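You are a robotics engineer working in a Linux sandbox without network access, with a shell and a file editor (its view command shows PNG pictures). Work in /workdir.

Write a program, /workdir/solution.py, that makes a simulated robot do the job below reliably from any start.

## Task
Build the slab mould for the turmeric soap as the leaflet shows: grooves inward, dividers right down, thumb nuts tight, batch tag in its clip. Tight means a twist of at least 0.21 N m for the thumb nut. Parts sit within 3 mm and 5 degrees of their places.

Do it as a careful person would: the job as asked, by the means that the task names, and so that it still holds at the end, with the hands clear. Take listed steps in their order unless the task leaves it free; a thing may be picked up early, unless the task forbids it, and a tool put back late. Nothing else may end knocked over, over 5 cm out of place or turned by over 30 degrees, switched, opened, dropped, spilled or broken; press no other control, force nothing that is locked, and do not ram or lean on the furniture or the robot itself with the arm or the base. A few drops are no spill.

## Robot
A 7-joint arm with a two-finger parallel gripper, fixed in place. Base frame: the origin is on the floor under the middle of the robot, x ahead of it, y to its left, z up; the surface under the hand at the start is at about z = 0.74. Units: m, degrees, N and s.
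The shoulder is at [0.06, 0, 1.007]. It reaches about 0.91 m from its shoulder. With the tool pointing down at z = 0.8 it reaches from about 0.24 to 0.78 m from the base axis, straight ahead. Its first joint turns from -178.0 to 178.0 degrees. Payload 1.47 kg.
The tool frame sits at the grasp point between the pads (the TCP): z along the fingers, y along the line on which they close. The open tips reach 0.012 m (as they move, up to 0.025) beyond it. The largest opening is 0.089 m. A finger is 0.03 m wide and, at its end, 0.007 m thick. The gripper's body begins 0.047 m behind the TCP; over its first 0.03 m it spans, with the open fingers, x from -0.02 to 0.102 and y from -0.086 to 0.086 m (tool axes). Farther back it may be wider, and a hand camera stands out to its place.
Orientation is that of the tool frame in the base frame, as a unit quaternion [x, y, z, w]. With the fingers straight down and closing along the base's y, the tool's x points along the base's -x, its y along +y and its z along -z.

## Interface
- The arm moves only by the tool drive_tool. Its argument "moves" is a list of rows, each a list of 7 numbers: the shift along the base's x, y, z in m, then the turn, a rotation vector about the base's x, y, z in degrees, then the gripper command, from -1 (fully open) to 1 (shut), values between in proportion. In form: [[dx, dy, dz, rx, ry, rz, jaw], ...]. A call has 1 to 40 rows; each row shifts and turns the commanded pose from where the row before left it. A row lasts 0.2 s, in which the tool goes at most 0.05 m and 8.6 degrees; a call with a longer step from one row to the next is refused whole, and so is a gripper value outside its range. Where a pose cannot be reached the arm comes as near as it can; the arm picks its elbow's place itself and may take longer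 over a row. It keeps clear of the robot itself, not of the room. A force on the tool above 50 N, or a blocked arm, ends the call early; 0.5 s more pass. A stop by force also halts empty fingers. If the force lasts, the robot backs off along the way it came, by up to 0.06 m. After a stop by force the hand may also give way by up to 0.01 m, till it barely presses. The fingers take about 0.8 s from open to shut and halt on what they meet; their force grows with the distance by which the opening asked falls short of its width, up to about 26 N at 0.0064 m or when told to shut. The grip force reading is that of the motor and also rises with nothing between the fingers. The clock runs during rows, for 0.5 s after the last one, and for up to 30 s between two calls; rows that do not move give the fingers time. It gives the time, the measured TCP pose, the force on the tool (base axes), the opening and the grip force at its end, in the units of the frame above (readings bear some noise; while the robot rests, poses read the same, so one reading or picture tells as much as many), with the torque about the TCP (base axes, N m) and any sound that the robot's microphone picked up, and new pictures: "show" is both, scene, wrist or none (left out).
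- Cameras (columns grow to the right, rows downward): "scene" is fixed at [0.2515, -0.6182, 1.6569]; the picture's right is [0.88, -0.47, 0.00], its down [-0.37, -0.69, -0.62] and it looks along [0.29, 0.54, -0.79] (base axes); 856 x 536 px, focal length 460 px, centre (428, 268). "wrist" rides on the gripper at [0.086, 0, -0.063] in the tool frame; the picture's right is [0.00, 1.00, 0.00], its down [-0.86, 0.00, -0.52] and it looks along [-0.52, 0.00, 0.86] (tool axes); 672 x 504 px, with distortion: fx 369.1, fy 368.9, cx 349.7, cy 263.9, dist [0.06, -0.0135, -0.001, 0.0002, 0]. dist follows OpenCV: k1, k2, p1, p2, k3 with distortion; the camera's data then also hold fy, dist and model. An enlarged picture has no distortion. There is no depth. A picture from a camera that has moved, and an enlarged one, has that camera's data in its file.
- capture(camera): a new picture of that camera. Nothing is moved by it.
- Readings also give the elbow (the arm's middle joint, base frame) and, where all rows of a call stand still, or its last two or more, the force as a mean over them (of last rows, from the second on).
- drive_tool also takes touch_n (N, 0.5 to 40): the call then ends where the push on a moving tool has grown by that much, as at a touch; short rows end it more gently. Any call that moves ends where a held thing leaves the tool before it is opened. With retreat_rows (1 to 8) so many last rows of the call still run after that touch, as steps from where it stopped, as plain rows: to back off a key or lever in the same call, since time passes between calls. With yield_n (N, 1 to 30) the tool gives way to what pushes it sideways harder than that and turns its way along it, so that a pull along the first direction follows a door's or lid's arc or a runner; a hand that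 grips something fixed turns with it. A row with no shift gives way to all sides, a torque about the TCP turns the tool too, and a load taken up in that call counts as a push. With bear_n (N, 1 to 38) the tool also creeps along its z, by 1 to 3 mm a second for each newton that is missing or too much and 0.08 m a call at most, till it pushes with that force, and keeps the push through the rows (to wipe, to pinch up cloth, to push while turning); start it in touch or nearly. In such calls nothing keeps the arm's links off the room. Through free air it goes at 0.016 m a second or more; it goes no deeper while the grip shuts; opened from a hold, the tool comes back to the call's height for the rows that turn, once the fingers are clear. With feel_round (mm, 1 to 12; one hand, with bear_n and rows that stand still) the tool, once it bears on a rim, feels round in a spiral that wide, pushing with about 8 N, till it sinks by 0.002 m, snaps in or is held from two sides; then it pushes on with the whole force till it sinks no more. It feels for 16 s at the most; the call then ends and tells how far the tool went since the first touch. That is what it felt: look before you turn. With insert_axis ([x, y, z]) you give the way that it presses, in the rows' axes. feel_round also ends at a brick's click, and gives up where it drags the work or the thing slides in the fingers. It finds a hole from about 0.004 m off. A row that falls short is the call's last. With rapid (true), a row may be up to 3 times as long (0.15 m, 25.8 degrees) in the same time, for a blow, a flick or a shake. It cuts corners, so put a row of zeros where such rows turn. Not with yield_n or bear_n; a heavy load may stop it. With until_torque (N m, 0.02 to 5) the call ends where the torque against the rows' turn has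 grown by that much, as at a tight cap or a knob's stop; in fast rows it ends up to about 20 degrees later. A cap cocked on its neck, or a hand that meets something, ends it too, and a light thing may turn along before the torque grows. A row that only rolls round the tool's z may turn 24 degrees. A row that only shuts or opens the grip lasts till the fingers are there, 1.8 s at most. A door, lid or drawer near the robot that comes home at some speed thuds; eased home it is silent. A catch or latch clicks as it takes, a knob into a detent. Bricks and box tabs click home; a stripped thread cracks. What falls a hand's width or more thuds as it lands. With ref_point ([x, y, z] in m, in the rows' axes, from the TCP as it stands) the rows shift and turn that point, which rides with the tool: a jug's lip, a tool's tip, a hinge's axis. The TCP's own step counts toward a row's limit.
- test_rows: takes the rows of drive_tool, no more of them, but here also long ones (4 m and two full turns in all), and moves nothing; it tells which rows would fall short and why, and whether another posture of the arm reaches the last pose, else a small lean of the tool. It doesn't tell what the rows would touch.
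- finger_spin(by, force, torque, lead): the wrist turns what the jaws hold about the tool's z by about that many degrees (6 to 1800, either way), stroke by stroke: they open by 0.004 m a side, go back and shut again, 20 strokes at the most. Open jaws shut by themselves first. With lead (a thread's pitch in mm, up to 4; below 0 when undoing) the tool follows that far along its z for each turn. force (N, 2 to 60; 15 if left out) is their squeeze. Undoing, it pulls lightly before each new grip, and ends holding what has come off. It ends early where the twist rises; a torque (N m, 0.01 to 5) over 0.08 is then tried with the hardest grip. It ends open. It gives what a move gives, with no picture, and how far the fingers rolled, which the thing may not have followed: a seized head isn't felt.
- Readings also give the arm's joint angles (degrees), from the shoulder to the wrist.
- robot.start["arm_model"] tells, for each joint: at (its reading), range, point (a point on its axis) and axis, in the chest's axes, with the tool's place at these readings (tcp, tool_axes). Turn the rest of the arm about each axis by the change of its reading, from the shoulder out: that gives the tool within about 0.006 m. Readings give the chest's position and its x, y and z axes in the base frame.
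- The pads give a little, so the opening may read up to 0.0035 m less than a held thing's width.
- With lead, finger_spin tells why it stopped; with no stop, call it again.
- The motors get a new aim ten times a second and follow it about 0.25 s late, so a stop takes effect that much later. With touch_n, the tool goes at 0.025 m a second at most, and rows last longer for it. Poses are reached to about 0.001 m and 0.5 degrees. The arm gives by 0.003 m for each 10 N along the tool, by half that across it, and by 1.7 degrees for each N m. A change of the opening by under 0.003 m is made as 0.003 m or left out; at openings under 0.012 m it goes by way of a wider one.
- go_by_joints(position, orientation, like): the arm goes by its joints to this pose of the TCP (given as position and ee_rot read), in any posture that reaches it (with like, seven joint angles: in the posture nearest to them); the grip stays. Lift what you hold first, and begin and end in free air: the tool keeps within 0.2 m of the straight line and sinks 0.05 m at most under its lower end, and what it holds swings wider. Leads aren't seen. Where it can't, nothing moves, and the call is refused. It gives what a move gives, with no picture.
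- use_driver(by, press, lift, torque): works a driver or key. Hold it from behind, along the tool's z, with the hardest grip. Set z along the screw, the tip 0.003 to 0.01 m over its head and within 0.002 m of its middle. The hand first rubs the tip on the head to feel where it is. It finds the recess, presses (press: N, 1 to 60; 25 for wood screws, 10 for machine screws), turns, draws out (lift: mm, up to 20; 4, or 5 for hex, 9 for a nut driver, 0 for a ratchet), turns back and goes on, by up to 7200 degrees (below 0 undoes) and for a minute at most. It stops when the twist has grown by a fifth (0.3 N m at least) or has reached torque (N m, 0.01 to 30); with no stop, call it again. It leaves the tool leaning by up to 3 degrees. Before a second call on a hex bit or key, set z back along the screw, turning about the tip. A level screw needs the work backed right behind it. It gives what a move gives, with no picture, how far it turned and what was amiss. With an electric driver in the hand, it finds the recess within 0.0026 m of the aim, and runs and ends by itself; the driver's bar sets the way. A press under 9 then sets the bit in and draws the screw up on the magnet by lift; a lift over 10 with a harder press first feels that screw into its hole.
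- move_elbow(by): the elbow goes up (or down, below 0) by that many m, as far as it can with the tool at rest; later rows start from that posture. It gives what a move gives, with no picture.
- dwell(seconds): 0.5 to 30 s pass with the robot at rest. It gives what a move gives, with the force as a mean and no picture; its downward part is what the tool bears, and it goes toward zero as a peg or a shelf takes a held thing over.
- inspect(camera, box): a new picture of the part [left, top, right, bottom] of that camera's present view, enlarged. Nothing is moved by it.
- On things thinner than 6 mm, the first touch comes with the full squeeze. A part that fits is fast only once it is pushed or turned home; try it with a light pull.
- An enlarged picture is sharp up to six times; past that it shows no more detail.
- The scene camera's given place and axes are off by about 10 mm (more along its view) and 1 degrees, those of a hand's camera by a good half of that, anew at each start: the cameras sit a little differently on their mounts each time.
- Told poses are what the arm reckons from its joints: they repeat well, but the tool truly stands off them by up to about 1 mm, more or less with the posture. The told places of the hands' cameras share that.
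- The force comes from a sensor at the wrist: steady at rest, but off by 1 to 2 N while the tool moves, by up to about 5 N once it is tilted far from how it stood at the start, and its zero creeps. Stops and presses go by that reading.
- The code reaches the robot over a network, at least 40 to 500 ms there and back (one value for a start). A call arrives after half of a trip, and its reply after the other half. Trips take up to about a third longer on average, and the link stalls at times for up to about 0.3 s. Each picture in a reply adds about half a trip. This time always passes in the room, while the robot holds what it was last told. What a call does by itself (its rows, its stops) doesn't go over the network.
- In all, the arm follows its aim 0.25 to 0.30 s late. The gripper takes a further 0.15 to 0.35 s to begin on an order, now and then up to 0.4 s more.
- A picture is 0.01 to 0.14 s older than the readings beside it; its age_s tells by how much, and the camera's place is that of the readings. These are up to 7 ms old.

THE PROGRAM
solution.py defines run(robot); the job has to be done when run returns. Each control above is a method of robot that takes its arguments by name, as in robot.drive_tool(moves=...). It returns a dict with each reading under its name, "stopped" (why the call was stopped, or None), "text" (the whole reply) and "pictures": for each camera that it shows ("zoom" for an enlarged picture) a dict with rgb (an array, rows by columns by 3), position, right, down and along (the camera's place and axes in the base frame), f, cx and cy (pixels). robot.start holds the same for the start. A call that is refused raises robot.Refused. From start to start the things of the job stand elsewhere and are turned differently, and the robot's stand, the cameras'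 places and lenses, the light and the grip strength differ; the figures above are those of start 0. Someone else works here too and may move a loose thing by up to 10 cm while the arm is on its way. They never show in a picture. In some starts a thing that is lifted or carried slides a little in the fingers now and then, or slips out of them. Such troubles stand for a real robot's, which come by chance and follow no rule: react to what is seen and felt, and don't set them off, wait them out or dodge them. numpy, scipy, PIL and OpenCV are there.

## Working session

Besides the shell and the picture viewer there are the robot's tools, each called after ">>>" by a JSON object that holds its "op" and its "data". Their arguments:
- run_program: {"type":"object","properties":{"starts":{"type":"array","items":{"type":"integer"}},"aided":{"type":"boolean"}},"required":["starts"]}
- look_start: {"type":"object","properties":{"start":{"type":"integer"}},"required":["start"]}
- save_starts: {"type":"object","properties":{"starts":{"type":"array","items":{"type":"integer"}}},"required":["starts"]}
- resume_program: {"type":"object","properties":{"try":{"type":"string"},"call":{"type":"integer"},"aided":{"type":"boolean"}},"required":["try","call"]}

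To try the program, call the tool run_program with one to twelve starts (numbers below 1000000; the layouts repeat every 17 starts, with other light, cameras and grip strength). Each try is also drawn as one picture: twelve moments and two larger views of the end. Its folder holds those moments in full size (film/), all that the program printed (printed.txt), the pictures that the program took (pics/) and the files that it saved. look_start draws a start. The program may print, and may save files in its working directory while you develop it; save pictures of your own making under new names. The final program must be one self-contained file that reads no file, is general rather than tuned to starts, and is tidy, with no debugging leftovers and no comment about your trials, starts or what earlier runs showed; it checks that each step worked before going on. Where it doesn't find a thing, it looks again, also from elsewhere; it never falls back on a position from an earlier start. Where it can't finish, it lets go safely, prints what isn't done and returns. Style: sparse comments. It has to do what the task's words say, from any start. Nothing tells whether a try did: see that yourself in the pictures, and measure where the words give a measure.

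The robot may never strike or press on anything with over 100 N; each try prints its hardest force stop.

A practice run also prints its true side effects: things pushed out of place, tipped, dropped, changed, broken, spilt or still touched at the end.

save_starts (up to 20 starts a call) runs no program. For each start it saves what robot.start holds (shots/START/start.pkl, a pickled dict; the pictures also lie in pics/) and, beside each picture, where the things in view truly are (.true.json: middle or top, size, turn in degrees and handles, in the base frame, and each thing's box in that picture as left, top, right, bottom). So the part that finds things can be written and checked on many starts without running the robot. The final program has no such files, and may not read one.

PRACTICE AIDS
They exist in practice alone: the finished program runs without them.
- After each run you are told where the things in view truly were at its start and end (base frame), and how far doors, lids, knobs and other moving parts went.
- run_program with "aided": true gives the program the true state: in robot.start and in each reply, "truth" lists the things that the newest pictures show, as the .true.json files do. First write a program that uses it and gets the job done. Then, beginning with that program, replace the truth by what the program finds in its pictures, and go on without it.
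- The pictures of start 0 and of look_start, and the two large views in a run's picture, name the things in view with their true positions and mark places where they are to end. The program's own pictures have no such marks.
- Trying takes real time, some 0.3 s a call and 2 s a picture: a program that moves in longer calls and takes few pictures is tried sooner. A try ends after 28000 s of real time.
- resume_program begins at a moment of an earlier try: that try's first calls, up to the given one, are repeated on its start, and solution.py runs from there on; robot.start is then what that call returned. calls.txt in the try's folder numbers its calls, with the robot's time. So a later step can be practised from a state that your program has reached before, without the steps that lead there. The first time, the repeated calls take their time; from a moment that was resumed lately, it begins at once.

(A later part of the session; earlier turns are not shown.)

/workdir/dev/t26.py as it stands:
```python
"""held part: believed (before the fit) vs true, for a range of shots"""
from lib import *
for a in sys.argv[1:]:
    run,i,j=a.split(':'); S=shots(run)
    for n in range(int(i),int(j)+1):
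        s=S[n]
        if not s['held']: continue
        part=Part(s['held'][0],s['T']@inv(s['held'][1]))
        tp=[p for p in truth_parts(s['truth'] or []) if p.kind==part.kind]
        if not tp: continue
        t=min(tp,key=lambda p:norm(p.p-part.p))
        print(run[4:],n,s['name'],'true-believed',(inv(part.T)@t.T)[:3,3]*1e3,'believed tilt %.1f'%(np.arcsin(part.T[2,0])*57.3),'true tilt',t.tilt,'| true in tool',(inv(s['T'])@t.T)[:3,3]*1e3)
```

```bash
cd /workdir/dev && python t26.py 034_start182:25:32 034_start182:55:74 | cut -c1-110; awk '/\[65 hover/,/\[74 hover/' ../runs/034_start182/trace.txt | grep "^@" | cut -c1-175 | awk 'NR>12' | head -40
```

```text
start182 25 pick true-believed [ 0.01  0.64 -2.5 ] believed tilt -1.6 true tilt 13 | true in tool [ 0.18  0.64
start182 26 hover true-believed [ 5.7   1.15 -0.4 ] believed tilt -0.3 true tilt 1 | true in tool [ 1.42  0.86
start182 27 height_left true-believed [ 5.26  0.53 -0.5 ] believed tilt -0.2 true tilt 0 | true in tool [ 1.63
start182 28 hover true-believed [6.06 0.54 0.52] believed tilt -0.2 true tilt 0 | true in tool [ 0.72  0.35 22
start182 29 height_left true-believed [4.27 0.75 0.48] believed tilt -0.3 true tilt 0 | true in tool [ 1.28  0
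start182 30 height_left true-believed [4.73 0.22 0.39] believed tilt -0.4 true tilt 0 | true in tool [ 1.1   0
start182 31 height_left true-believed [ 4.88  0.45 -0.01] believed tilt -0.1 true tilt 0 | true in tool [ 1.66
start182 32 height_left true-believed [5.3  0.23 0.24] believed tilt -0.2 true tilt 1 | true in tool [ 1.59  0
start182 55 pick true-believed [ 0.41  0.47 -0.96] believed tilt -0.2 true tilt 0 | true in tool [-0.41 -0.47 
start182 56 hover true-believed [ 1.09 -0.2  -1.12] believed tilt 0.3 true tilt 0 | true in tool [ 0.36 -0.06 
start182 57 height_left true-believed [ 1.68 -1.31 -0.91] believed tilt 0.3 true tilt 1 | true in tool [ 0.83 
start182 58 height_left true-believed [-1.12 -0.64 -3.94] believed tilt 14.4 true tilt 1 | true in tool [ 0.8 
start182 59 height_left true-believed [-1.55 -0.93 -5.56] believed tilt 16.2 true tilt 1 | true in tool [ 0.98
start182 60 height_left true-believed [-1.67 -1.   -5.76] believed tilt 16.2 true tilt 0 | true in tool [ 0.96
start182 61 hover true-believed [-2.1  -1.29 -4.64] believed tilt 0.5 true tilt 16 | true in tool [ 0.33  0.62
start182 62 height_left true-believed [ 0.03 -1.43 -4.79] believed tilt 0.2 true tilt 16 | true in tool [ 0.37
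start182 63 height_left true-believed [-1.99 -1.17 -5.07] believed tilt 23.2 true tilt 16 | true in tool [ 0.9
start182 64 height_left true-believed [-1.91 -1.48 -3.75] believed tilt 23.4 true tilt 16 | true in tool [ 0.3
start182 65 hover true-believed [-1.33 -1.65 -3.75] believed tilt 0.1 true tilt 39 | true in tool [ 0.83  0.97
start182 66 hover true-believed [-3.18 -1.46 -0.55] believed tilt 0.1 true tilt 21 | true in tool [-2.63  0.79
start182 67 hover true-believed [ 2.26 -1.41 14.23] believed tilt 0.1 true tilt 21 | true in tool [-2.34  0.59
start182 68 height_left true-believed [-0.02 -1.92 14.12] believed tilt 0.6 true tilt 20 | true in tool [-2.74
start182 69 height_left true-believed [-0.38 -1.56 11.49] believed tilt 1.8 true tilt 20 | true in tool [-3.15
start182 70 height_left true-believed [-1.06 -1.76 11.42] believed tilt 0.6 true tilt 18 | true in tool [-3.6 
start182 71 height_left true-believed [-1.1  -2.24 17.54] believed tilt 2.7 true tilt 20 | true in tool [-8.47
start182 72 height_left true-believed [-1.58 -2.43 16.5 ] believed tilt 1.0 true tilt 21 | true in tool [-7.76
start182 73 height_left true-believed [-1.45 -2.14 16.71] believed tilt 1.2 true tilt 21 | true in tool [-7.91
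start182 74 hover true-believed [-1.27 -1.76 17.35] believed tilt 0.1 true tilt 23 | true in tool [-8.39  0.95
@321 550s rest<hover<put_in [573.7  67.5 857.6] tilt [  1.9 -36.1] yaw 3.0 F [-0.1  0.1 -0.2] M [ 2. -3.  3.] w 3.9  
@324 551s shift<hover [573.2  68.1 877.4] tilt [  1.9 -36.1] yaw 3.0 F [-0.1  0.3 -0.3] M [-2. -3.  2.] w 3.9  
@325 552s creep<hover [572.9  71.9 872.2] tilt [  2.1 -35.7] yaw 3.0 F [-0.2  0.4  0. ] M [ 0. -3.  3.] w 3.9  
@326 554s rest<hover<put_in [572.9  71.8 872.3] tilt [  2.1 -35.7] yaw 3.0 F [-0.2  0.4 -0. ] M [ 1. -1.  1.] w 3.9  
@329 556s lower<enter [574.4  72.5 868.9] tilt [  2.1 -35.5] yaw 3.5 F [-0.4  0.1 -0.7] M [-3. -4.  3.] w 3.9  
@330 558s lower<enter [575.4  71.9 861.9] tilt [  2.1 -35.5] yaw 3.5 F [-0.2 -0.3 -0.3] M [ 6. -4.  4.] w 3.9  
@331 560s lower<enter [575.3  71.3 851.5] tilt [  2.5 -35.3] yaw 3.4 F [-0.   0.  -0.4] M [ 1. -1.  2.] w 3.9  
@334 564s enter<put_in<add [575.4  71.8 850.4] tilt [  2.6 -35.3] yaw 3.5 F [ 0.3 -0.2 -0.1] M [ 6.  2. -2.] w 3.9  
@335 566s shift<enter [575.5  71.6 848.2] tilt [  2.5 -35.3] yaw 3.4 F [ 0.1 -0.  -0.1] M [ 4. -1.  1.] w 3.9  
@338 567s sink<put_in [575.3  72.  848.3] tilt [  2.5 -36.5] yaw 3.5 F [-0.4 -0.5  0.1] M [ 4. -3.  6.] w 3.9  
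@339 569s creep<sink [575.3  71.4 829.1] tilt [  2.5 -36.3] yaw 3.8 F [-0.3 -0.7 -0.5] M [ 1. -2.  4.] w 3.9 stopped in row 7: the force on the tool changed by as much a 
@342 573s sink<put_in<add [575.   71.4 829.2] tilt [  2.5 -36.3] yaw 3.7 F [ 0.1 -0.6 -0.1] M [ 3. -3.  0.] w 3.9  
@343 579s sink<put_in [576.4  76.3 832.4] tilt [  4.  -49.5] yaw 4.1 F [-4.4 -6.7 15.9] M [171.  30.  44.] w 3.9  
@344 580s creep<sink [576.4  76.2 830. ] tilt [  4.1 -49.6] yaw 4.3 F [-2.1 -0.4 -0.5] M [ 1.  9. 19.] w 3.9 stopped in row 3: the force on the tool changed by as much a 
@347 584s sink<put_in<add [577.1  75.7 830.4] tilt [  4.3 -49.5] yaw 4.6 F [-2.7 -0.4 -0.1] M [ 1.  5. 26.] w 3.9  
@348 585s sink<put_in [577.2  78.  830.5] tilt [  4.5 -50.6] yaw 4.7 F [-1.1  0.7  0.9] M [21.  1. 11.] w 3.9  
@349 586s creep<sink [577.1  76.6 824.6] tilt [  4.3 -50.4] yaw 4.5 F [-2.2 -1.  -0.8] M [21.  0. 23.] w 3.9 stopped in row 4: the force on the tool changed by as much a 
@352 589s sink<put_in<add [576.7  76.6 825. ] tilt [  4.4 -50.5] yaw 4.5 F [-1.8 -0.4  0.7] M [39.  9. 14.] w 3.9  
@353 590s creep<sink [577.4  76.5 823.4] tilt [  4.4 -50.3] yaw 4.6 F [-2.6 -1.3  0.9] M [37.  7. 22.] w 3.9 stopped in row 3: the force on the tool changed by as much a 
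@356 594s sink<put_in<add [576.9  77.  823.8] tilt [  4.2 -50.5] yaw 4.4 F [-2.2 -0.8  1.5] M [48. 13. 20.] w 3.9  
@357 597s creep<put_in [576.8  77.  882. ] tilt [  4.3 -50.8] yaw 4.5 F [-2.3 -0.2 -4.7] M [ 5.  3. 20.] w 3.9  
@358 599s travel<hover [575.7  76.7 947.8] tilt [  3.  -50.9] yaw 3.2 F [-0.3 -0.  -2.5] M [ 4. -2.  5.] w 3.9  
@359 603s creep<hover [575.2  76.4 870.3] tilt [  3.1 -50.9] yaw 3.4 F [-0.2 -0.3  0.2] M [11. -2.  5.] w 3.9  
@360 604s rest<hover<put_in [575.2  76.4 870.5] tilt [  2.9 -50.9] yaw 3.2 F [-0.1 -0.3  0.3] M [11. -1.  4.] w 3.9  
```

```bash
cd /workdir && ls && wc -l src/*.py && cat dev/mk.sh && cat src/a_base.py src/b_arm.py
```

```text
__pycache__
all.txt
dev
pics
runs
shots
solution.py
src
start0
   89 src/a_base.py
  156 src/b_arm.py
  185 src/c_shapes.py
  224 src/d_edges.py
  311 src/e_find.py
  188 src/f_plan.py
  212 src/g_job.py
  590 src/h_build.py
   17 src/i_run.py
 1972 total
#!/bin/bash
# mk.sh NAME: dev build (reads its harness from dev/); mk.sh final: the tidy program
cd /workdir
if [ "$1" = final ]; then
  cat src/*.py | grep -v '# dev$' | cat -s | python -c "
import sys,re
s=sys.stdin.read()
s=re.sub(r'\n\n+(?=(def |class |# ------------------------------------------------------------+ ))','\n\n\n',s)
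s=re.sub(r'(?m)^(# -{60,} .*)\n\n+',r'\1\n\n',s)
out=[];top=False
for blk in re.split(r'(\n\n+)',s):
    if blk.strip():
        if top and re.match(r'[A-Z_]',blk): out[-1]='\n\n\n'
        last=[l for l in blk.split('\n') if l and not l[0].isspace()]
        if last: top=last[-1].startswith(('def ','class '))
    out.append(blk)
sys.stdout.write(''.join(out).rstrip()+'\n')" > solution.py
else
  cat src/*.py > solution.py
  cat dev/prelude.py dev/run_${1:-all}.py > dev/harness.py
  echo "exec(compile(open('/workdir/dev/harness.py').read(), 'harness', 'exec'))" >> solution.py
fi
python -m py_compile solution.py && echo built $(wc -l < solution.py)
"""Builds the slab mould: finds every part with the hand camera, fits it to its place and checks it."""
from itertools import product

import cv2
import numpy as np
from numpy.linalg import inv, norm
from scipy.spatial.transform import Rotation

MM = 1e-3
DEG = np.pi / 180
EX, EY, EZ = np.eye(3)


class Trouble(Exception):
    """A step that cannot be finished."""


class Surprise(Exception):
    """Things are not where they were thought to be: look again."""


# ---------------------------------------------------------------- poses

def rot(axis, angle):
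    return Rotation.from_rotvec(np.asarray(axis, float) * angle).as_matrix()


def pose(p=(0, 0, 0), R=None):
    T = np.eye(4)
    T[:3, 3] = p
    if R is not None:
        T[:3, :3] = R
    return T


def apply(T, P):
    return np.asarray(P) @ T[:3, :3].T + T[:3, 3]


def shifted(T, d):
    return pose(T[:3, 3] + d, T[:3, :3])


def about(p, R):
    return pose(p - R @ p, R)


def twist(d):
    return pose(d[:3], Rotation.from_rotvec(d[3:]).as_matrix())


def rotvec(R):
    return Rotation.from_matrix(R).as_rotvec()


def untwist(T):
    return np.r_[T[:3, 3], rotvec(T[:3, :3])]


def apart(a, b):
    """A distance between two poses, in which a radian counts for 0.1 m."""
    return norm(untwist(inv(a) @ b) * [1, 1, 1, 0.1, 0.1, 0.1])


def unit(v):
    return v / np.maximum(norm(v, axis=-1, keepdims=True), 1e-12)


def heading(v):
    return np.arctan2(v[1], v[0])


def wrap(a):
    return (a + np.pi) % (2 * np.pi) - np.pi


def hand(yaw, pitch=0.0):
    """Fingers down, the camera's side toward yaw, and the fingers swung toward that side by pitch."""
    return rot(EZ, yaw) @ rot(EX, np.pi) @ rot(EY, pitch)


def jaw_for(opening):
    return float(np.clip(0.978 - opening / 0.0452, -1, 1))


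def tip_reach(opening):
    """How far the fingertips stand beyond the TCP."""
    return np.interp(opening, [0, 0.02, 0.035, 0.05, 0.065, 0.089], [0.0248, 0.0248, 0.024, 0.0224, 0.0196, 0.012])


# ---------------------------------------------------------------- arm

class Arm:
    FOLD, STRETCH = 0.2, 0.632

    def __init__(self, robot):
        self.robot = robot
        self.reply = robot.start
        self.jaw = -1.0
        self.aim = self.T
        model = robot.start["arm_model"]
        chest = pose(robot.start["chest position"], np.array(robot.start["chest axes"]).T)
        self.at = np.radians(model["at"])
        self.limits = np.radians(model["range"])
        self.points = apply(chest, model["point"])
        self.axes = unit(np.array(model["axis"]) @ chest[:3, :3].T)
        self.home = chest @ pose(model["tcp"], np.array(model["tool_axes"]).T)
        self.shoulder = self.points[1]

    @property
    def T(self):
        return pose(self.reply["position"], Rotation.from_quat(self.reply["ee_rot"]).as_matrix())

    @property
    def load(self):
        """The upward force on the tool, and the torque about the line on which the fingers close."""
        force = self.reply.get("mean force", self.reply["wrist_force"])
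        return np.array([force[2], self.reply["ft_torque"] @ self.T[:3, 1]])

    @property
    def opening(self):
        return self.reply["gripper_width"]

    def forward(self, q):
        T, J = np.eye(4), np.zeros((6, 7))
        for i in range(7):
            axis, point = T[:3, :3] @ self.axes[i], apply(T, self.points[i])
            J[:3, i], J[3:, i] = np.cross(point, axis), axis
            T = T @ about(self.points[i], rot(self.axes[i], q[i] - self.at[i]))
        T = T @ self.home
        J[:3] += np.cross(J[3:].T, T[:3, 3]).T
        return T, J

    def posture(self, T):
        """Joint angles for T with the elbow up, and how far they leave the tool from it."""
        q = np.array([self.bearing(T), 0.3, 0, 1.7, 0, 1.2, -self.swivel(T)])
        free = [0, 1, 3, 4, 5, 6]
        for _ in range(60):
            now, J = self.forward(q)
            e = np.r_[T[:3, 3] - now[:3, 3], rotvec(T[:3, :3] @ now[:3, :3].T)]
            if norm(e) < 1e-4:
                break
            J = J[:, free]
            q[free] += np.clip(J.T @ np.linalg.solve(J @ J.T + 1e-4 * np.eye(6), e), -0.25, 0.25)
            q = np.clip(q, self.limits[:, 0] + 0.08, self.limits[:, 1] - 0.08)
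        return q, norm(e)

    def bearing(self, T):
        return heading(T[:3, 3] - self.shoulder)

    def swivel(self, T):
        """Turn of the hand from the middle of the wrist's range."""
        return wrap(heading(T[:3, 1]) + np.pi / 2 - self.bearing(T))

    def stretch(self, T):
        """Distance from shoulder to wrist that T needs."""
        d = T[:3, 3] - 0.247 * T[:3, 2] - self.shoulder
        along = d @ T[:3, 2]
        return np.hypot(norm(d - along * T[:3, 2]) - 0.076, along)

    def reaches(self, T):
        return self.FOLD < self.stretch(T) < self.STRETCH and abs(self.swivel(T)) < 160 * DEG

    def within_reach(self, T):
        """T, moved toward or away from the shoulder as far as the arm needs."""
        for _ in range(100):
            if self.FOLD < self.stretch(T) < self.STRETCH:
                break
            outward = unit((T[:3, 3] - 0.247 * T[:3, 2] - self.shoulder) * [1, 1, 0])
            T = shifted(T, outward * 0.003 * np.sign(0.4 - self.stretch(T)))
        return T

    def drive(self, poses, **options):
        """One row for each pose. Returns why it stopped, or None."""
        for first in range(0, len(poses), 40):
            path = [self.aim] + list(poses[first:first + 40])
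            rows = [[*(b[:3, 3] - a[:3, 3]), *np.degrees(rotvec(b[:3, :3] @ a[:3, :3].T)), self.jaw]
                    for a, b in zip(path, path[1:])]
            self.reply = self.robot.drive_tool(moves=np.round(rows, 6).tolist(), **options)
            self.aim = path[-1]
            if self.reply["stopped"]:
                here = self.T
                near = [self.between(a, b, s) for a, b in zip(path, path[1:]) for s in np.linspace(0, 1, 11)]
                self.aim = min(near, key=lambda T: apart(T, here))
                if apart(self.aim, here) > 0.003:
                    self.aim = here
                log('      stop:', self.reply["stopped"][:90])  # dev
                return self.reply["stopped"]
        return None

    @staticmethod
    def between(a, b, s):
        R = Rotation.from_rotvec(s * rotvec(b[:3, :3] @ a[:3, :3].T)).as_matrix() @ a[:3, :3]
        return pose(a[:3, 3] + s * (b[:3, 3] - a[:3, 3]), R)

    def line(self, a, b, step=0.04, turn=8 * DEG):
        """Poses from a to b, turning the way that keeps the wrist in its range."""
        yaw = self.swivel(b) - self.swivel(a) + wrap(self.bearing(b) - self.bearing(a))
        back = pose(b[:3, 3], rot(EZ, -yaw) @ b[:3, :3])
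        angle = np.hypot(yaw, norm(rotvec(back[:3, :3] @ a[:3, :3].T)))
        n = int(max(1, np.ceil(norm(b[:3, 3] - a[:3, 3]) / step), np.ceil(angle / turn)))
        poses = []
        for s in np.arange(1, n + 1) / n:
            T = self.between(a, back, s)
            poses.append(pose(T[:3, 3], rot(EZ, s * yaw) @ T[:3, :3]))
        return poses

    def move(self, *goals, step=0.04, turn=8 * DEG, rest=0, **options):
        poses = [self.aim]
        for goal in goals:
            poses += self.line(poses[-1], goal, step, turn)
        return self.drive(poses[1:] + [poses[-1]] * rest, **options)

    def shift(self, d, **options):
        return self.move(shifted(self.aim, d), **options)

    def unwind(self):
        """Turns the wrist to the middle of its range."""
        turn = np.radians(self.reply["joint angles"][6])
        n = int(abs(turn) / (8 * DEG)) + 1
        self.drive([self.aim @ pose(R=rot(EZ, -turn * k / n)) for k in range(1, n + 1)])

    def elbow_up(self):
        """Brings the arm back to its upright posture where it has drifted from it."""
        drift = abs(self.reply["joint angles"][2])
        if drift < 18:
            return
        q, miss = self.posture(self.aim)
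        try:
            if drift > 33:
                self.reply = self.robot.move_elbow(by=0.3)
            if miss < 0.002:
                self.reply = self.robot.go_by_joints(position=self.aim[:3, 3].tolist(), like=np.degrees(q).tolist(),
                                                     orientation=Rotation.from_matrix(self.aim[:3, :3]).as_quat().tolist())
        except self.robot.Refused:
            log('   refused')  # dev
            self.aim = self.T

    def grip(self, opening):
        self.jaw = 1.0 if opening <= 0 else jaw_for(opening)
        return self.drive([self.aim] * 3)

    def rest(self, rows=4):
        return self.drive([self.aim] * rows)
```

```bash
cd /workdir && cat src/c_shapes.py src/d_edges.py
```

```text
# ---------------------------------------------------------------- shapes

class Shape:
    """A block with notches and upright holes, in mm: kept as boxes and as points along its edges."""

    def __init__(self, size, cuts=(), holes=(), rounding=0.6, centre=(0, 0, 0)):
        self.half = np.array(size) / 2 * MM
        self.rounding = rounding * MM
        self.edges = np.zeros((0, 4, 3))
        cuts = np.array(cuts, float).reshape(-1, 2, 3) * MM
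        grid = [np.unique(np.clip(np.r_[-h, h, cuts[:, :, a].ravel()], -h, h)) for a, h in enumerate(self.half)]
        middles = np.stack(np.meshgrid(*[(g[1:] + g[:-1]) / 2 for g in grid], indexing="ij"), -1)
        full = np.ones(middles.shape[:3], bool)
        for lo, hi in cuts:
            full &= ~((middles > lo) & (middles < hi)).all(-1)
        self.boxes = np.array([[[g[i + k] for g, i in zip(grid, cell)] for k in (0, 1)] for cell in np.argwhere(full)])
        full = np.pad(full, 1)
        for a, b, c in ((0, 1, 2), (1, 2, 0), (2, 0, 1)):
            cells, axes = full.transpose(a, b, c), np.eye(3)[[a, b, c]]
            for i, j, k in np.ndindex(len(grid[a]) - 1, len(grid[b]), len(grid[c])):
                around = cells[i + 1, j:j + 2, k:k + 2]
                if around.sum() == 1 and grid[a][i + 1] - grid[a][i] > 2.5 * MM:
                    u, v = 1 - 2 * np.argwhere(around)[0]
                    ends = [[s, grid[b][j], grid[c][k]] @ axes for s in grid[a][i:i + 2]]
                    self.add_line(*ends, u * axes[1], v * axes[2])
        for x in holes:
            for side in (-1, 1):
                self.add_ring(np.array([x * MM, 0, side * self.half[2]]), -4 * MM, side * EZ)
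        self.edges[:, 0] += np.array(centre) * MM
        self.boxes += np.array(centre) * MM
        self.hull = np.array([[self.boxes[:, 0].min(0), self.boxes[:, 1].max(0)]])

    def add_line(self, a, b, face, other):
        length = norm(b - a)
        n = int(np.clip(np.sqrt(length / MM) * 1.5, 4, 30))
        rows = [[a + s * (b - a), (b - a) / length, face, other] for s in (np.arange(n) + 0.75) / (n + 0.5)]
        self.edges = np.concatenate([self.edges, rows])

    def add_ring(self, centre, radius, face, n=16, lobes=0.0):
        """A rim round an upright axis; a radius below zero is a hole's."""
        rows = []
        for angle in 2 * np.pi * np.arange(n) / n:
            ray, r = rot(EZ, angle) @ EX, abs(radius) + lobes * np.cos(8 * angle)
            along = unit(r * np.cross(EZ, ray) - 8 * lobes * np.sin(8 * angle) * ray)
            rows.append([centre + r * ray, along, face, np.sign(radius) * np.cross(along, EZ)])
        self.edges = np.concatenate([self.edges, rows])


def grooves(places, width, face):
    return [[(x - width / 2, face - 4, -99), (x + width / 2, 99, 99)] for x in places]


def slots(places, side):
    """Slots to the middle from the top (side 1) or the bottom (side -1), with wider mouths."""
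    return [np.sort([(x - half, -99, side * z), (x + half, 99, side * 99)], axis=0)
            for x in places for half, z in ((2.7, -0.5), (3.7, 22.6))]


STUDS = np.array([(-134, -88, 0), (-134, 88, 0), (134, 88, 0), (134, -88, 0)]) * MM
STUD_HEIGHT = 0.073
SHEET = np.array([(-108, -79, 0), (108, -79, 0), (108, 79, 0), (-108, 79, 0)]) * MM
CROSSINGS = (-66, -22, 22, 66)


def base_shape():
    shape = Shape((320, 240, 20), rounding=0, centre=(0, 0, -10))
    shape.edges = shape.edges[:0]
    for a, b in zip(SHEET, np.roll(SHEET, 1, 0)):
        shape.add_line(a, (a + b) / 2, EZ, EZ)
        shape.add_line((a + b) / 2, b, EZ, EZ)
    studs = [[p - [0.003, 0.003, 0], p + [0.003, 0.003, STUD_HEIGHT]] for p in STUDS]
    shape.boxes = shape.hull = np.concatenate([shape.boxes, studs])
    return shape


def nut_shape():
    shape = Shape((28, 28, 17), rounding=0.8)
    shape.edges = shape.edges[:0]
    for z, side in ((0.0085, 1), (-0.0035, -1)):
        shape.add_ring(z * EZ, 0.01335, side * EZ, 48, lobes=0.0006)
        shape.add_ring(side * 0.0085 * EZ, -0.0031, side * EZ)
    shape.add_ring(-0.0085 * EZ, 0.007, -EZ)
    shape.boxes = np.array([[(-x, -y, z), (x, y, 8.5)] for x, y, z in
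                            ((11, 4.5, -3), (4.5, 11, -3), (8.5, 8.5, -3), (4.5, 4.5, -8.5))]) * MM
    return shape


def tag_shape():
    shape = Shape((50, 3, 82), rounding=0.3)
    shape.edges = shape.edges[:0]
    half = np.array([(12, 0, -41), (12, 0, 3), (25, 0, 9), (25, 0, 41)]) * MM
    outline, y = np.vstack([half, half[::-1] * [-1, 1, 1]]), 0.0015 * EY
    for before, a, b in zip(np.roll(outline, 1, 0), outline, np.roll(outline, -1, 0)):
        rim = np.cross(EY, unit(b - a))
        shape.add_line(a + y, b + y, EY, rim)
        shape.add_line(a - y, b - y, -EY, rim)
        if rim @ (before - a) < 0:
            shape.add_line(a - y, a + y, np.cross(EY, unit(a - before)), rim)
    shape.boxes = shape.hull = np.array([[(-25, -1.5, 9), (25, 1.5, 41)], [(-12, -1.5, -41), (12, 1.5, 9)]]) * MM
    return shape


def blocks(boxes):
    """A shape that only takes up room; boxes are pairs of corners in m."""
    shape = Shape((1, 1, 1))
    shape.edges, shape.boxes = shape.edges[:0], np.array(boxes, float)
    shape.hull = shape.boxes
    return shape


SHAPES = {
    "frame": blocks([[(0, 0, 0), (0, 0, 0)]]),
    "base": base_shape(),
    "clip": Shape((35, 13.4, 13.6), [[(-12.5, -2, -99), (12.5, 2, 99)]], centre=(0, -110, 6.8)),
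    "long wall": Shape((292, 18, 50), grooves((-114, 114), 13.4, 9) + grooves(CROSSINGS, 5.4, 9), holes=(-134, 134)),
    "short wall": Shape((164.6, 12, 50), grooves((-27, 27), 5.4, 6)),
    "long divider": Shape((222.6, 4, 50), slots(CROSSINGS, 1), rounding=0.3),
    "cross divider": Shape((164.6, 4, 50), slots((-27, 27), -1), rounding=0.3),
    "clamp bar": Shape((208, 34, 12), holes=(-88, 88)),
    "thumb nut": nut_shape(),
    "batch tag": tag_shape(),
}


class Part:
    def __init__(self, kind, T, shape=None):
        self.kind = kind
        self.shape = shape or SHAPES[kind]
        self.T = T
        self.place = None
        self.support, self.examined = 1.0, False

    @property
    def p(self):
        return self.T[:3, 3]


def gripper_boxes(opening):
    """The fingers, their links and the body, in the tool frame."""
    y, tip = opening / 2, tip_reach(opening)
    half = np.array([[(-0.015, y, tip - 0.034), (0.015, y + 0.010, tip)],
                     [(-0.016, y, tip - 0.052), (0.016, y + 0.016, tip - 0.034)],
                     [(-0.019, y, tip - 0.075), (0.019, y + 0.030, tip - 0.052)],
                     [(-0.020, 0.0, -0.12), (0.020, y / 2 + 0.052, tip - 0.070)]])
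    return np.concatenate([half, np.sort(half * [1, -1, 1], axis=1)])


def fingertips(opening):
    """The outline of the nearly shut fingers, a known target in the tool frame."""
    shape = Shape((1, 1, 1), rounding=0, centre=(0, 0, -200))
    shape.edges = shape.edges[:0]
    for side in (-1, 1):
        for x, inner, outer, top in ((15, 2, 7, 23.4), (10, 8, 13.5, 11.3)):
            corners = [(x, inner, top), (x, outer, top), (x, outer, top - 16)]
            a, b, c = (np.array(corners) * MM + opening / 2 * EY) * [1, side, 1]
            shape.add_line(a, b, EX, EZ)
            shape.add_line(b, c, EX, side * EY)
    return shape


def gap(Ta, a, Tb, b):
    """The least clearance between boxes a at Ta and boxes b at Tb; below zero where they overlap."""
    T = inv(Ta) @ Tb
    R = T[:3, :3]
    x, y, z = R
    across = np.array([[0 * x, -z, y], [z, 0 * x, -x], [-y, x, 0 * x]]).transpose(1, 0, 2).reshape(3, 9)
    lengths = norm(across, axis=0)
    axes = np.c_[np.eye(3), R, across[:, lengths > 0.01] / lengths[lengths > 0.01]]
    between = np.abs((apply(T, b.mean(1))[None] - a.mean(1)[:, None]) @ axes)
    reach_a, reach_b = (a[:, 1] - a[:, 0]) / 2 @ np.abs(axes), (b[:, 1] - b[:, 0]) / 2 @ np.abs(R.T @ axes)
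    return (between - reach_a[:, None] - reach_b).max(2).min()


def hand_boxes(opening):
    """All of the hand that may strike something, in the tool frame."""
    y, tip = opening / 2, tip_reach(opening)
    half = np.array([[(-0.015, y, tip - 0.013), (0.015, y + 0.007, tip)],
                     [(-0.015, y, tip - 0.045), (0.015, y + 0.0135, tip - 0.013)],
                     [(-0.018, y, tip - 0.062), (0.018, y + 0.026, tip - 0.045)],
                     [(-0.020, 0.0, -0.090), (0.020, y / 2 + 0.062, -0.040)],
                     [(0.0, 0.0, -0.120), (0.115, 0.030, -0.047)],
                     [(-0.045, 0.0, -0.250), (0.045, 0.050, -0.080)]])
    return np.concatenate([half, np.sort(half * [1, -1, 1], axis=1)])


# ---------------------------------------------------------------- fitting shapes to pictures

CAMERA = pose([0.087, 0, -0.0627], np.array([[0, 1, 0], [-0.8561, 0, -0.5168], [-0.5168, 0, 0.8561]]).T)


class Lens:
    """What all pictures share: the camera's true seat, its blur and the colour of the light."""

    def __init__(self):
        self.seat = np.eye(4)
        self.blur = 0.0
        self.cast = np.zeros(3)

    def sharpen(self, rgb):
        loss = np.exp(-0.5 * (2 * np.pi * self.blur * np.fft.fftfreq(32)) ** 2)
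        kernel = np.fft.fftshift(np.fft.ifft(loss / (loss ** 2 + 0.01)).real)[11:22]
        return cv2.sepFilter2D(rgb, -1, kernel / kernel.sum(), kernel / kernel.sum())


class View:
    def __init__(self, picture, tool, opening, lens):
        self.rgb = lens.sharpen(np.ascontiguousarray(picture["rgb"], np.uint8))
        axes = np.array([picture["right"], picture["down"], picture["along"]]).T
        self.told = pose(picture["position"], Rotation.from_matrix(axes).as_matrix())
        self.f = picture["f"]
        self.centre = np.array([picture["cx"], picture["cy"]]) - 0.5
        self.size = np.array(self.rgb.shape[1::-1])
        self.tool, self.opening, self.lens = tool, opening, lens
        self.masks, self.covers = None, {}

    @property
    def camera(self):
        return self.told @ self.lens.seat

    def project(self, P):
        d = apply(inv(self.camera), P)
        return d[..., :2] / np.maximum(d[..., 2:], 1e-3) * self.f + self.centre

    def rays(self, uv):
        return np.concatenate([(uv - self.centre) / self.f, np.ones_like(uv[..., :1])], -1) @ self.camera[:3, :3].T

    def sample(self, uv):
        flat = uv.astype(np.float32).reshape(-1, *uv.shape[-2:])
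        colours = cv2.remap(self.rgb.astype(np.float32), flat, None, cv2.INTER_LINEAR, borderMode=cv2.BORDER_REPLICATE)
        return colours.reshape(*uv.shape[:-1], 3)

    def behind(self, P, T, boxes, margin=0.0):
        """Which of the points the boxes at T hide."""
        back = inv(T)
        eye = apply(back, self.camera[:3, 3])
        d = apply(back, P) - eye
        t = (boxes + [[-margin], [margin]] - eye) / np.where(np.abs(d) < 1e-9, 1e-9, d)[:, None, None]
        near, far = np.minimum(t[:, :, 0], t[:, :, 1]).max(2), np.maximum(t[:, :, 0], t[:, :, 1]).min(2)
        return ((near < far) & (near < 1) & (far > 0)).any(1)

    def covered(self, T, boxes, margin):
        """The pixels in which the boxes at T show."""
        key = T.tobytes(), boxes.tobytes()
        if key not in self.covers:
            width, height = self.size // 3
            uv = np.stack(np.meshgrid(np.arange(width), np.arange(height)), -1).reshape(-1, 2) * 3.0 + 1
            hit = self.behind(self.camera[:3, 3] + 2 * self.rays(uv), T, boxes, margin)
            self.covers[key] = hit.reshape(height, width).astype(np.uint8) * 255
        return cv2.resize(self.covers[key], tuple(self.size.tolist())) > 75

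    def sees(self, P, others=()):
        uv = self.project(P)
        seen = ((uv > 4) & (uv < self.size - 5)).all(1)
        seen[seen] = ~self.behind(P[seen], self.tool, gripper_boxes(self.opening), 0.0008)
        for other in others:
            seen[seen] = ~self.behind(P[seen], other.T, other.shape.hull, -0.0003)
        return seen


class Trace:
    """The edges of a part that one view shows, with the picture's contrast across them."""

    def __init__(self, part, view, others, reach, frame=None):
        frame = part.T if frame is None else frame
        R, camera = part.T[:3, :3], view.camera
        P = apply(part.T, part.shape.edges[:, 0])
        along, a, b = (part.shape.edges[:, k] @ R.T for k in (1, 2, 3))
        ray = unit(camera[:3, 3] - P)
        facing = np.stack([(a * ray).sum(1), (b * ray).sum(1)])
        keep = (facing.max(0) > 0.1) & (np.abs((along * ray).sum(1)) < 0.97)
        lifted = P + 0.0002 * (a + b)
        if part.kind != "fingers":
            keep[keep] = view.sees(lifted[keep], [other for other in others if other is not part])
        keep[keep] = ~view.behind(lifted[keep], part.T, part.shape.boxes)
        self.n = int(keep.sum())
        if not self.n:
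            return
        P, along, a, b, facing = P[keep], along[keep], a[keep], b[keep], facing[:, keep]
        flank = unit(np.cross(along, ray[keep]))
        flank *= np.sign((flank * (a + b)).sum(1, keepdims=True) + 1e-9)
        flank[facing.min(0) > 0] = unit(a + b)[facing.min(0) > 0]
        P = P + part.shape.rounding * (flank - a - b)
        self.local = part.shape.edges[keep]
        self.uv = view.project(P)
        slope = np.stack([view.project(P + 1e-5 * e) - self.uv for e in np.eye(3)], -1) / 1e-5
        tangent = unit(np.einsum("nij,nj->ni", slope, along))
        self.normal = tangent[:, ::-1] * [1, -1]
        outward = np.where((facing[0] > facing[1])[:, None], b, a)
        self.normal *= np.where(np.einsum("ni,nij,nj->n", self.normal, slope, outward) < 0, -1, 1)[:, None]
        g = np.einsum("ni,nij->nj", self.normal, slope)
        self.by_part = np.hstack([g @ frame[:3, :3], np.cross(P - frame[:3, 3], g) @ frame[:3, :3]])
        self.by_seat = -np.hstack([g @ camera[:3, :3], np.cross(P - camera[:3, 3], g) @ camera[:3, :3]])
        self.steps = np.arange(-reach - 1, reach + 1.1, 0.5)
        across = self.uv[:, None] + self.steps[:, None] * self.normal[:, None]
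        self.colours = view.sample(np.array([across + s * tangent[:, None] for s in (-1.5, 0, 1.5)])).mean(0)
        change = self.colours[:, 3:] - self.colours[:, :-3]
        self.steps = self.steps[3:] - 0.75
        self.contrast = norm(change, axis=2)
        relative = self.contrast / (norm(self.colours[:, 3:] + self.colours[:, :-3], axis=2) / 2 + 40)
        self.score = relative ** 2 / (relative ** 2 + 0.07 ** 2)
        self.peaks = np.zeros(self.score.shape, bool)
        self.peaks[:, 1:-1] = (self.contrast[:, 1:-1] >= self.contrast[:, :-2]) & (self.contrast[:, 1:-1] > self.contrast[:, 2:])

    def nearest(self, window):
        """Offset in pixels of the best edge near each point, and how clear it is."""
        rows = np.arange(self.n)
        worth = self.peaks * self.score * np.exp(-0.5 * (self.steps / window) ** 2)
        k = np.clip(worth.argmax(1), 1, len(self.steps) - 2)
        before, at, after = (self.contrast[rows, k + i] for i in (-1, 0, 1))
        offset = self.steps[k] + 0.25 * (after - before) / np.maximum(2 * at - before - after, 1e-6)
        return offset, self.score[rows, k] * self.peaks[rows, k]

    def votes(self, moves):
        """How well the edges are borne out after each of the small moves; those that hardly move have no say."""
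        ridge = cv2.GaussianBlur((self.peaks * self.score).astype(np.float32), (9, 1), 1.8) * 4.5
        k = np.rint((moves @ self.by_part.T - self.steps[0]) * 2).astype(int)
        inside = (k >= 0) & (k < len(self.steps)) & (np.ptp(k, axis=0) > max(4, 0.15 * np.ptp(k)))
        return (ridge[np.arange(self.n), np.clip(k, 0, len(self.steps) - 1)] * inside).sum(1)


def traces(group, views, others, reach):
    found = (Trace(part, view, others, reach, group[0].T) for part in group for view in views)
    return [trace for trace in found if trace.n]


def nudge(group, step):
    """Moves parts as one, by a step in the first one's frame."""
    motion = group[0].T @ twist(step) @ inv(group[0].T)
    for part in group:
        part.T = motion @ part.T


def search(group, views, others, spans):
    """Moves parts to the best place on a grid; spans maps one or two of the six freedoms to a range."""
    found = traces(group, views, others, 1)
    if not found:
        return
    lever = np.percentile(np.abs(np.vstack([trace.by_part for trace in found])), 98, axis=0)
    reach = min(70, 3 + int(sum(lever[k] * span for k, span in spans.items())))
    step, most = (0.4, 200) if len(spans) == 1 else (1.2, 30)
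    axes = [np.linspace(-span, span, 2 * int(min(most, lever[k] * span / step + 1)) + 1) for k, span in spans.items()]
    moves = np.zeros((np.prod([len(axis) for axis in axes]), 6))
    moves[:, list(spans)] = np.stack(np.meshgrid(*axes), -1).reshape(-1, len(axes))
    votes = sum(trace.votes(moves) for trace in traces(group, views, others, reach))
    far = sum((moves[:, k] / span) ** 2 for k, span in spans.items())
    nudge(group, moves[np.argmax(votes - far)])


def solve(J, offset, clear, total, window):
    """One robust step of least squares, in units of the doubt; total is the way already gone. Also how well each point fits."""
    step = np.zeros(len(total))
    for scale in np.array([1.0, 0.7, 0.5, 0.5]) * window + 0.3:
        weight = clear / (1 + ((offset - J @ step) / scale) ** 2) ** 2
        step = np.linalg.solve(J.T * weight @ J + np.eye(len(total)), J.T * weight @ offset - total)
    total += step
    return step, np.minimum(1, clear / 0.3) * np.exp(-0.5 * (offset - J @ step) ** 2)


def refine(group, views, others, spread, windows=(2.5, 1.5, 1.0, 1.0)):
    """Fits parts, as one, to their edges; spread is the doubt in the six freedoms, in mm and degrees.

    Returns the share of the visible edge points that are borne out, and their number.
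    """
    doubt, total = np.array(spread) * [MM, MM, MM, DEG, DEG, DEG], np.zeros(6)
    for window in windows:
        found = traces(group, views, others, int(2 * window + 1))
        if not found:
            return 0.0, 0
        J = np.vstack([trace.by_part for trace in found]) * doubt
        step, fit = solve(J, *np.hstack([trace.nearest(window) for trace in found]), total, window)
        nudge(group, step * doubt)
    return fit.mean(), len(fit)


def calibrate(lens, base, loose, views, windows):
    """Fits the camera's seat together with the base, the loose parts and the fingertips. Returns the support."""
    parts = [base] + loose
    spreads = [[10, 10, 10, 1.2, 1.2, 1.2], [5, 5, 3, 0.1, 0.1, 2]] + [[2, 2, 2, 2, 2, 2]] * len(loose)
    doubt = (np.array(spreads) * [MM, MM, MM, DEG, DEG, DEG]).ravel()
    total = np.zeros(len(doubt))
    for window in windows:
        rows, offsets = [], []
        for view in views:
            tips = [Part("fingers", view.tool, fingertips(view.opening))] * (window < 5)
            for k, part in enumerate(parts + tips, 1):
                for trace in traces([part], [view], parts, int(2 * window + 1)):
                    J = np.zeros((trace.n, len(parts) + 2, 6))
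                    J[:, 0], J[:, k] = trace.by_seat, trace.by_part
                    rows.append(J[:, :-1].reshape(trace.n, -1) * doubt)
                    offsets.append(trace.nearest(window))
        if not rows:
            return 0.0
        step, fit = solve(np.vstack(rows), *np.hstack(offsets), total, window)
        seat, *steps = (step * doubt).reshape(-1, 6)
        lens.seat = lens.seat @ twist(seat)
        for part, step in zip(parts, steps):
            nudge([part], step)
    return fit.mean()


def blur_of(part, views):
    """The blur of the pictures in pixels, from how steep a part's edges are in them."""
    shares = []
    for trace in traces([part], views, [], 6):
        rows, k = np.arange(trace.n), np.clip(trace.contrast.argmax(1), 8, len(trace.steps) - 9)
        shares += list(trace.contrast[rows, k] / (norm(trace.colours[rows, k + 10] - trace.colours[rows, k - 7], axis=1) + 1e-6))
    return np.interp(np.median(shares), [0.5, 0.65, 0.8, 0.95], [1.05, 0.8, 0.55, 0.0])
```

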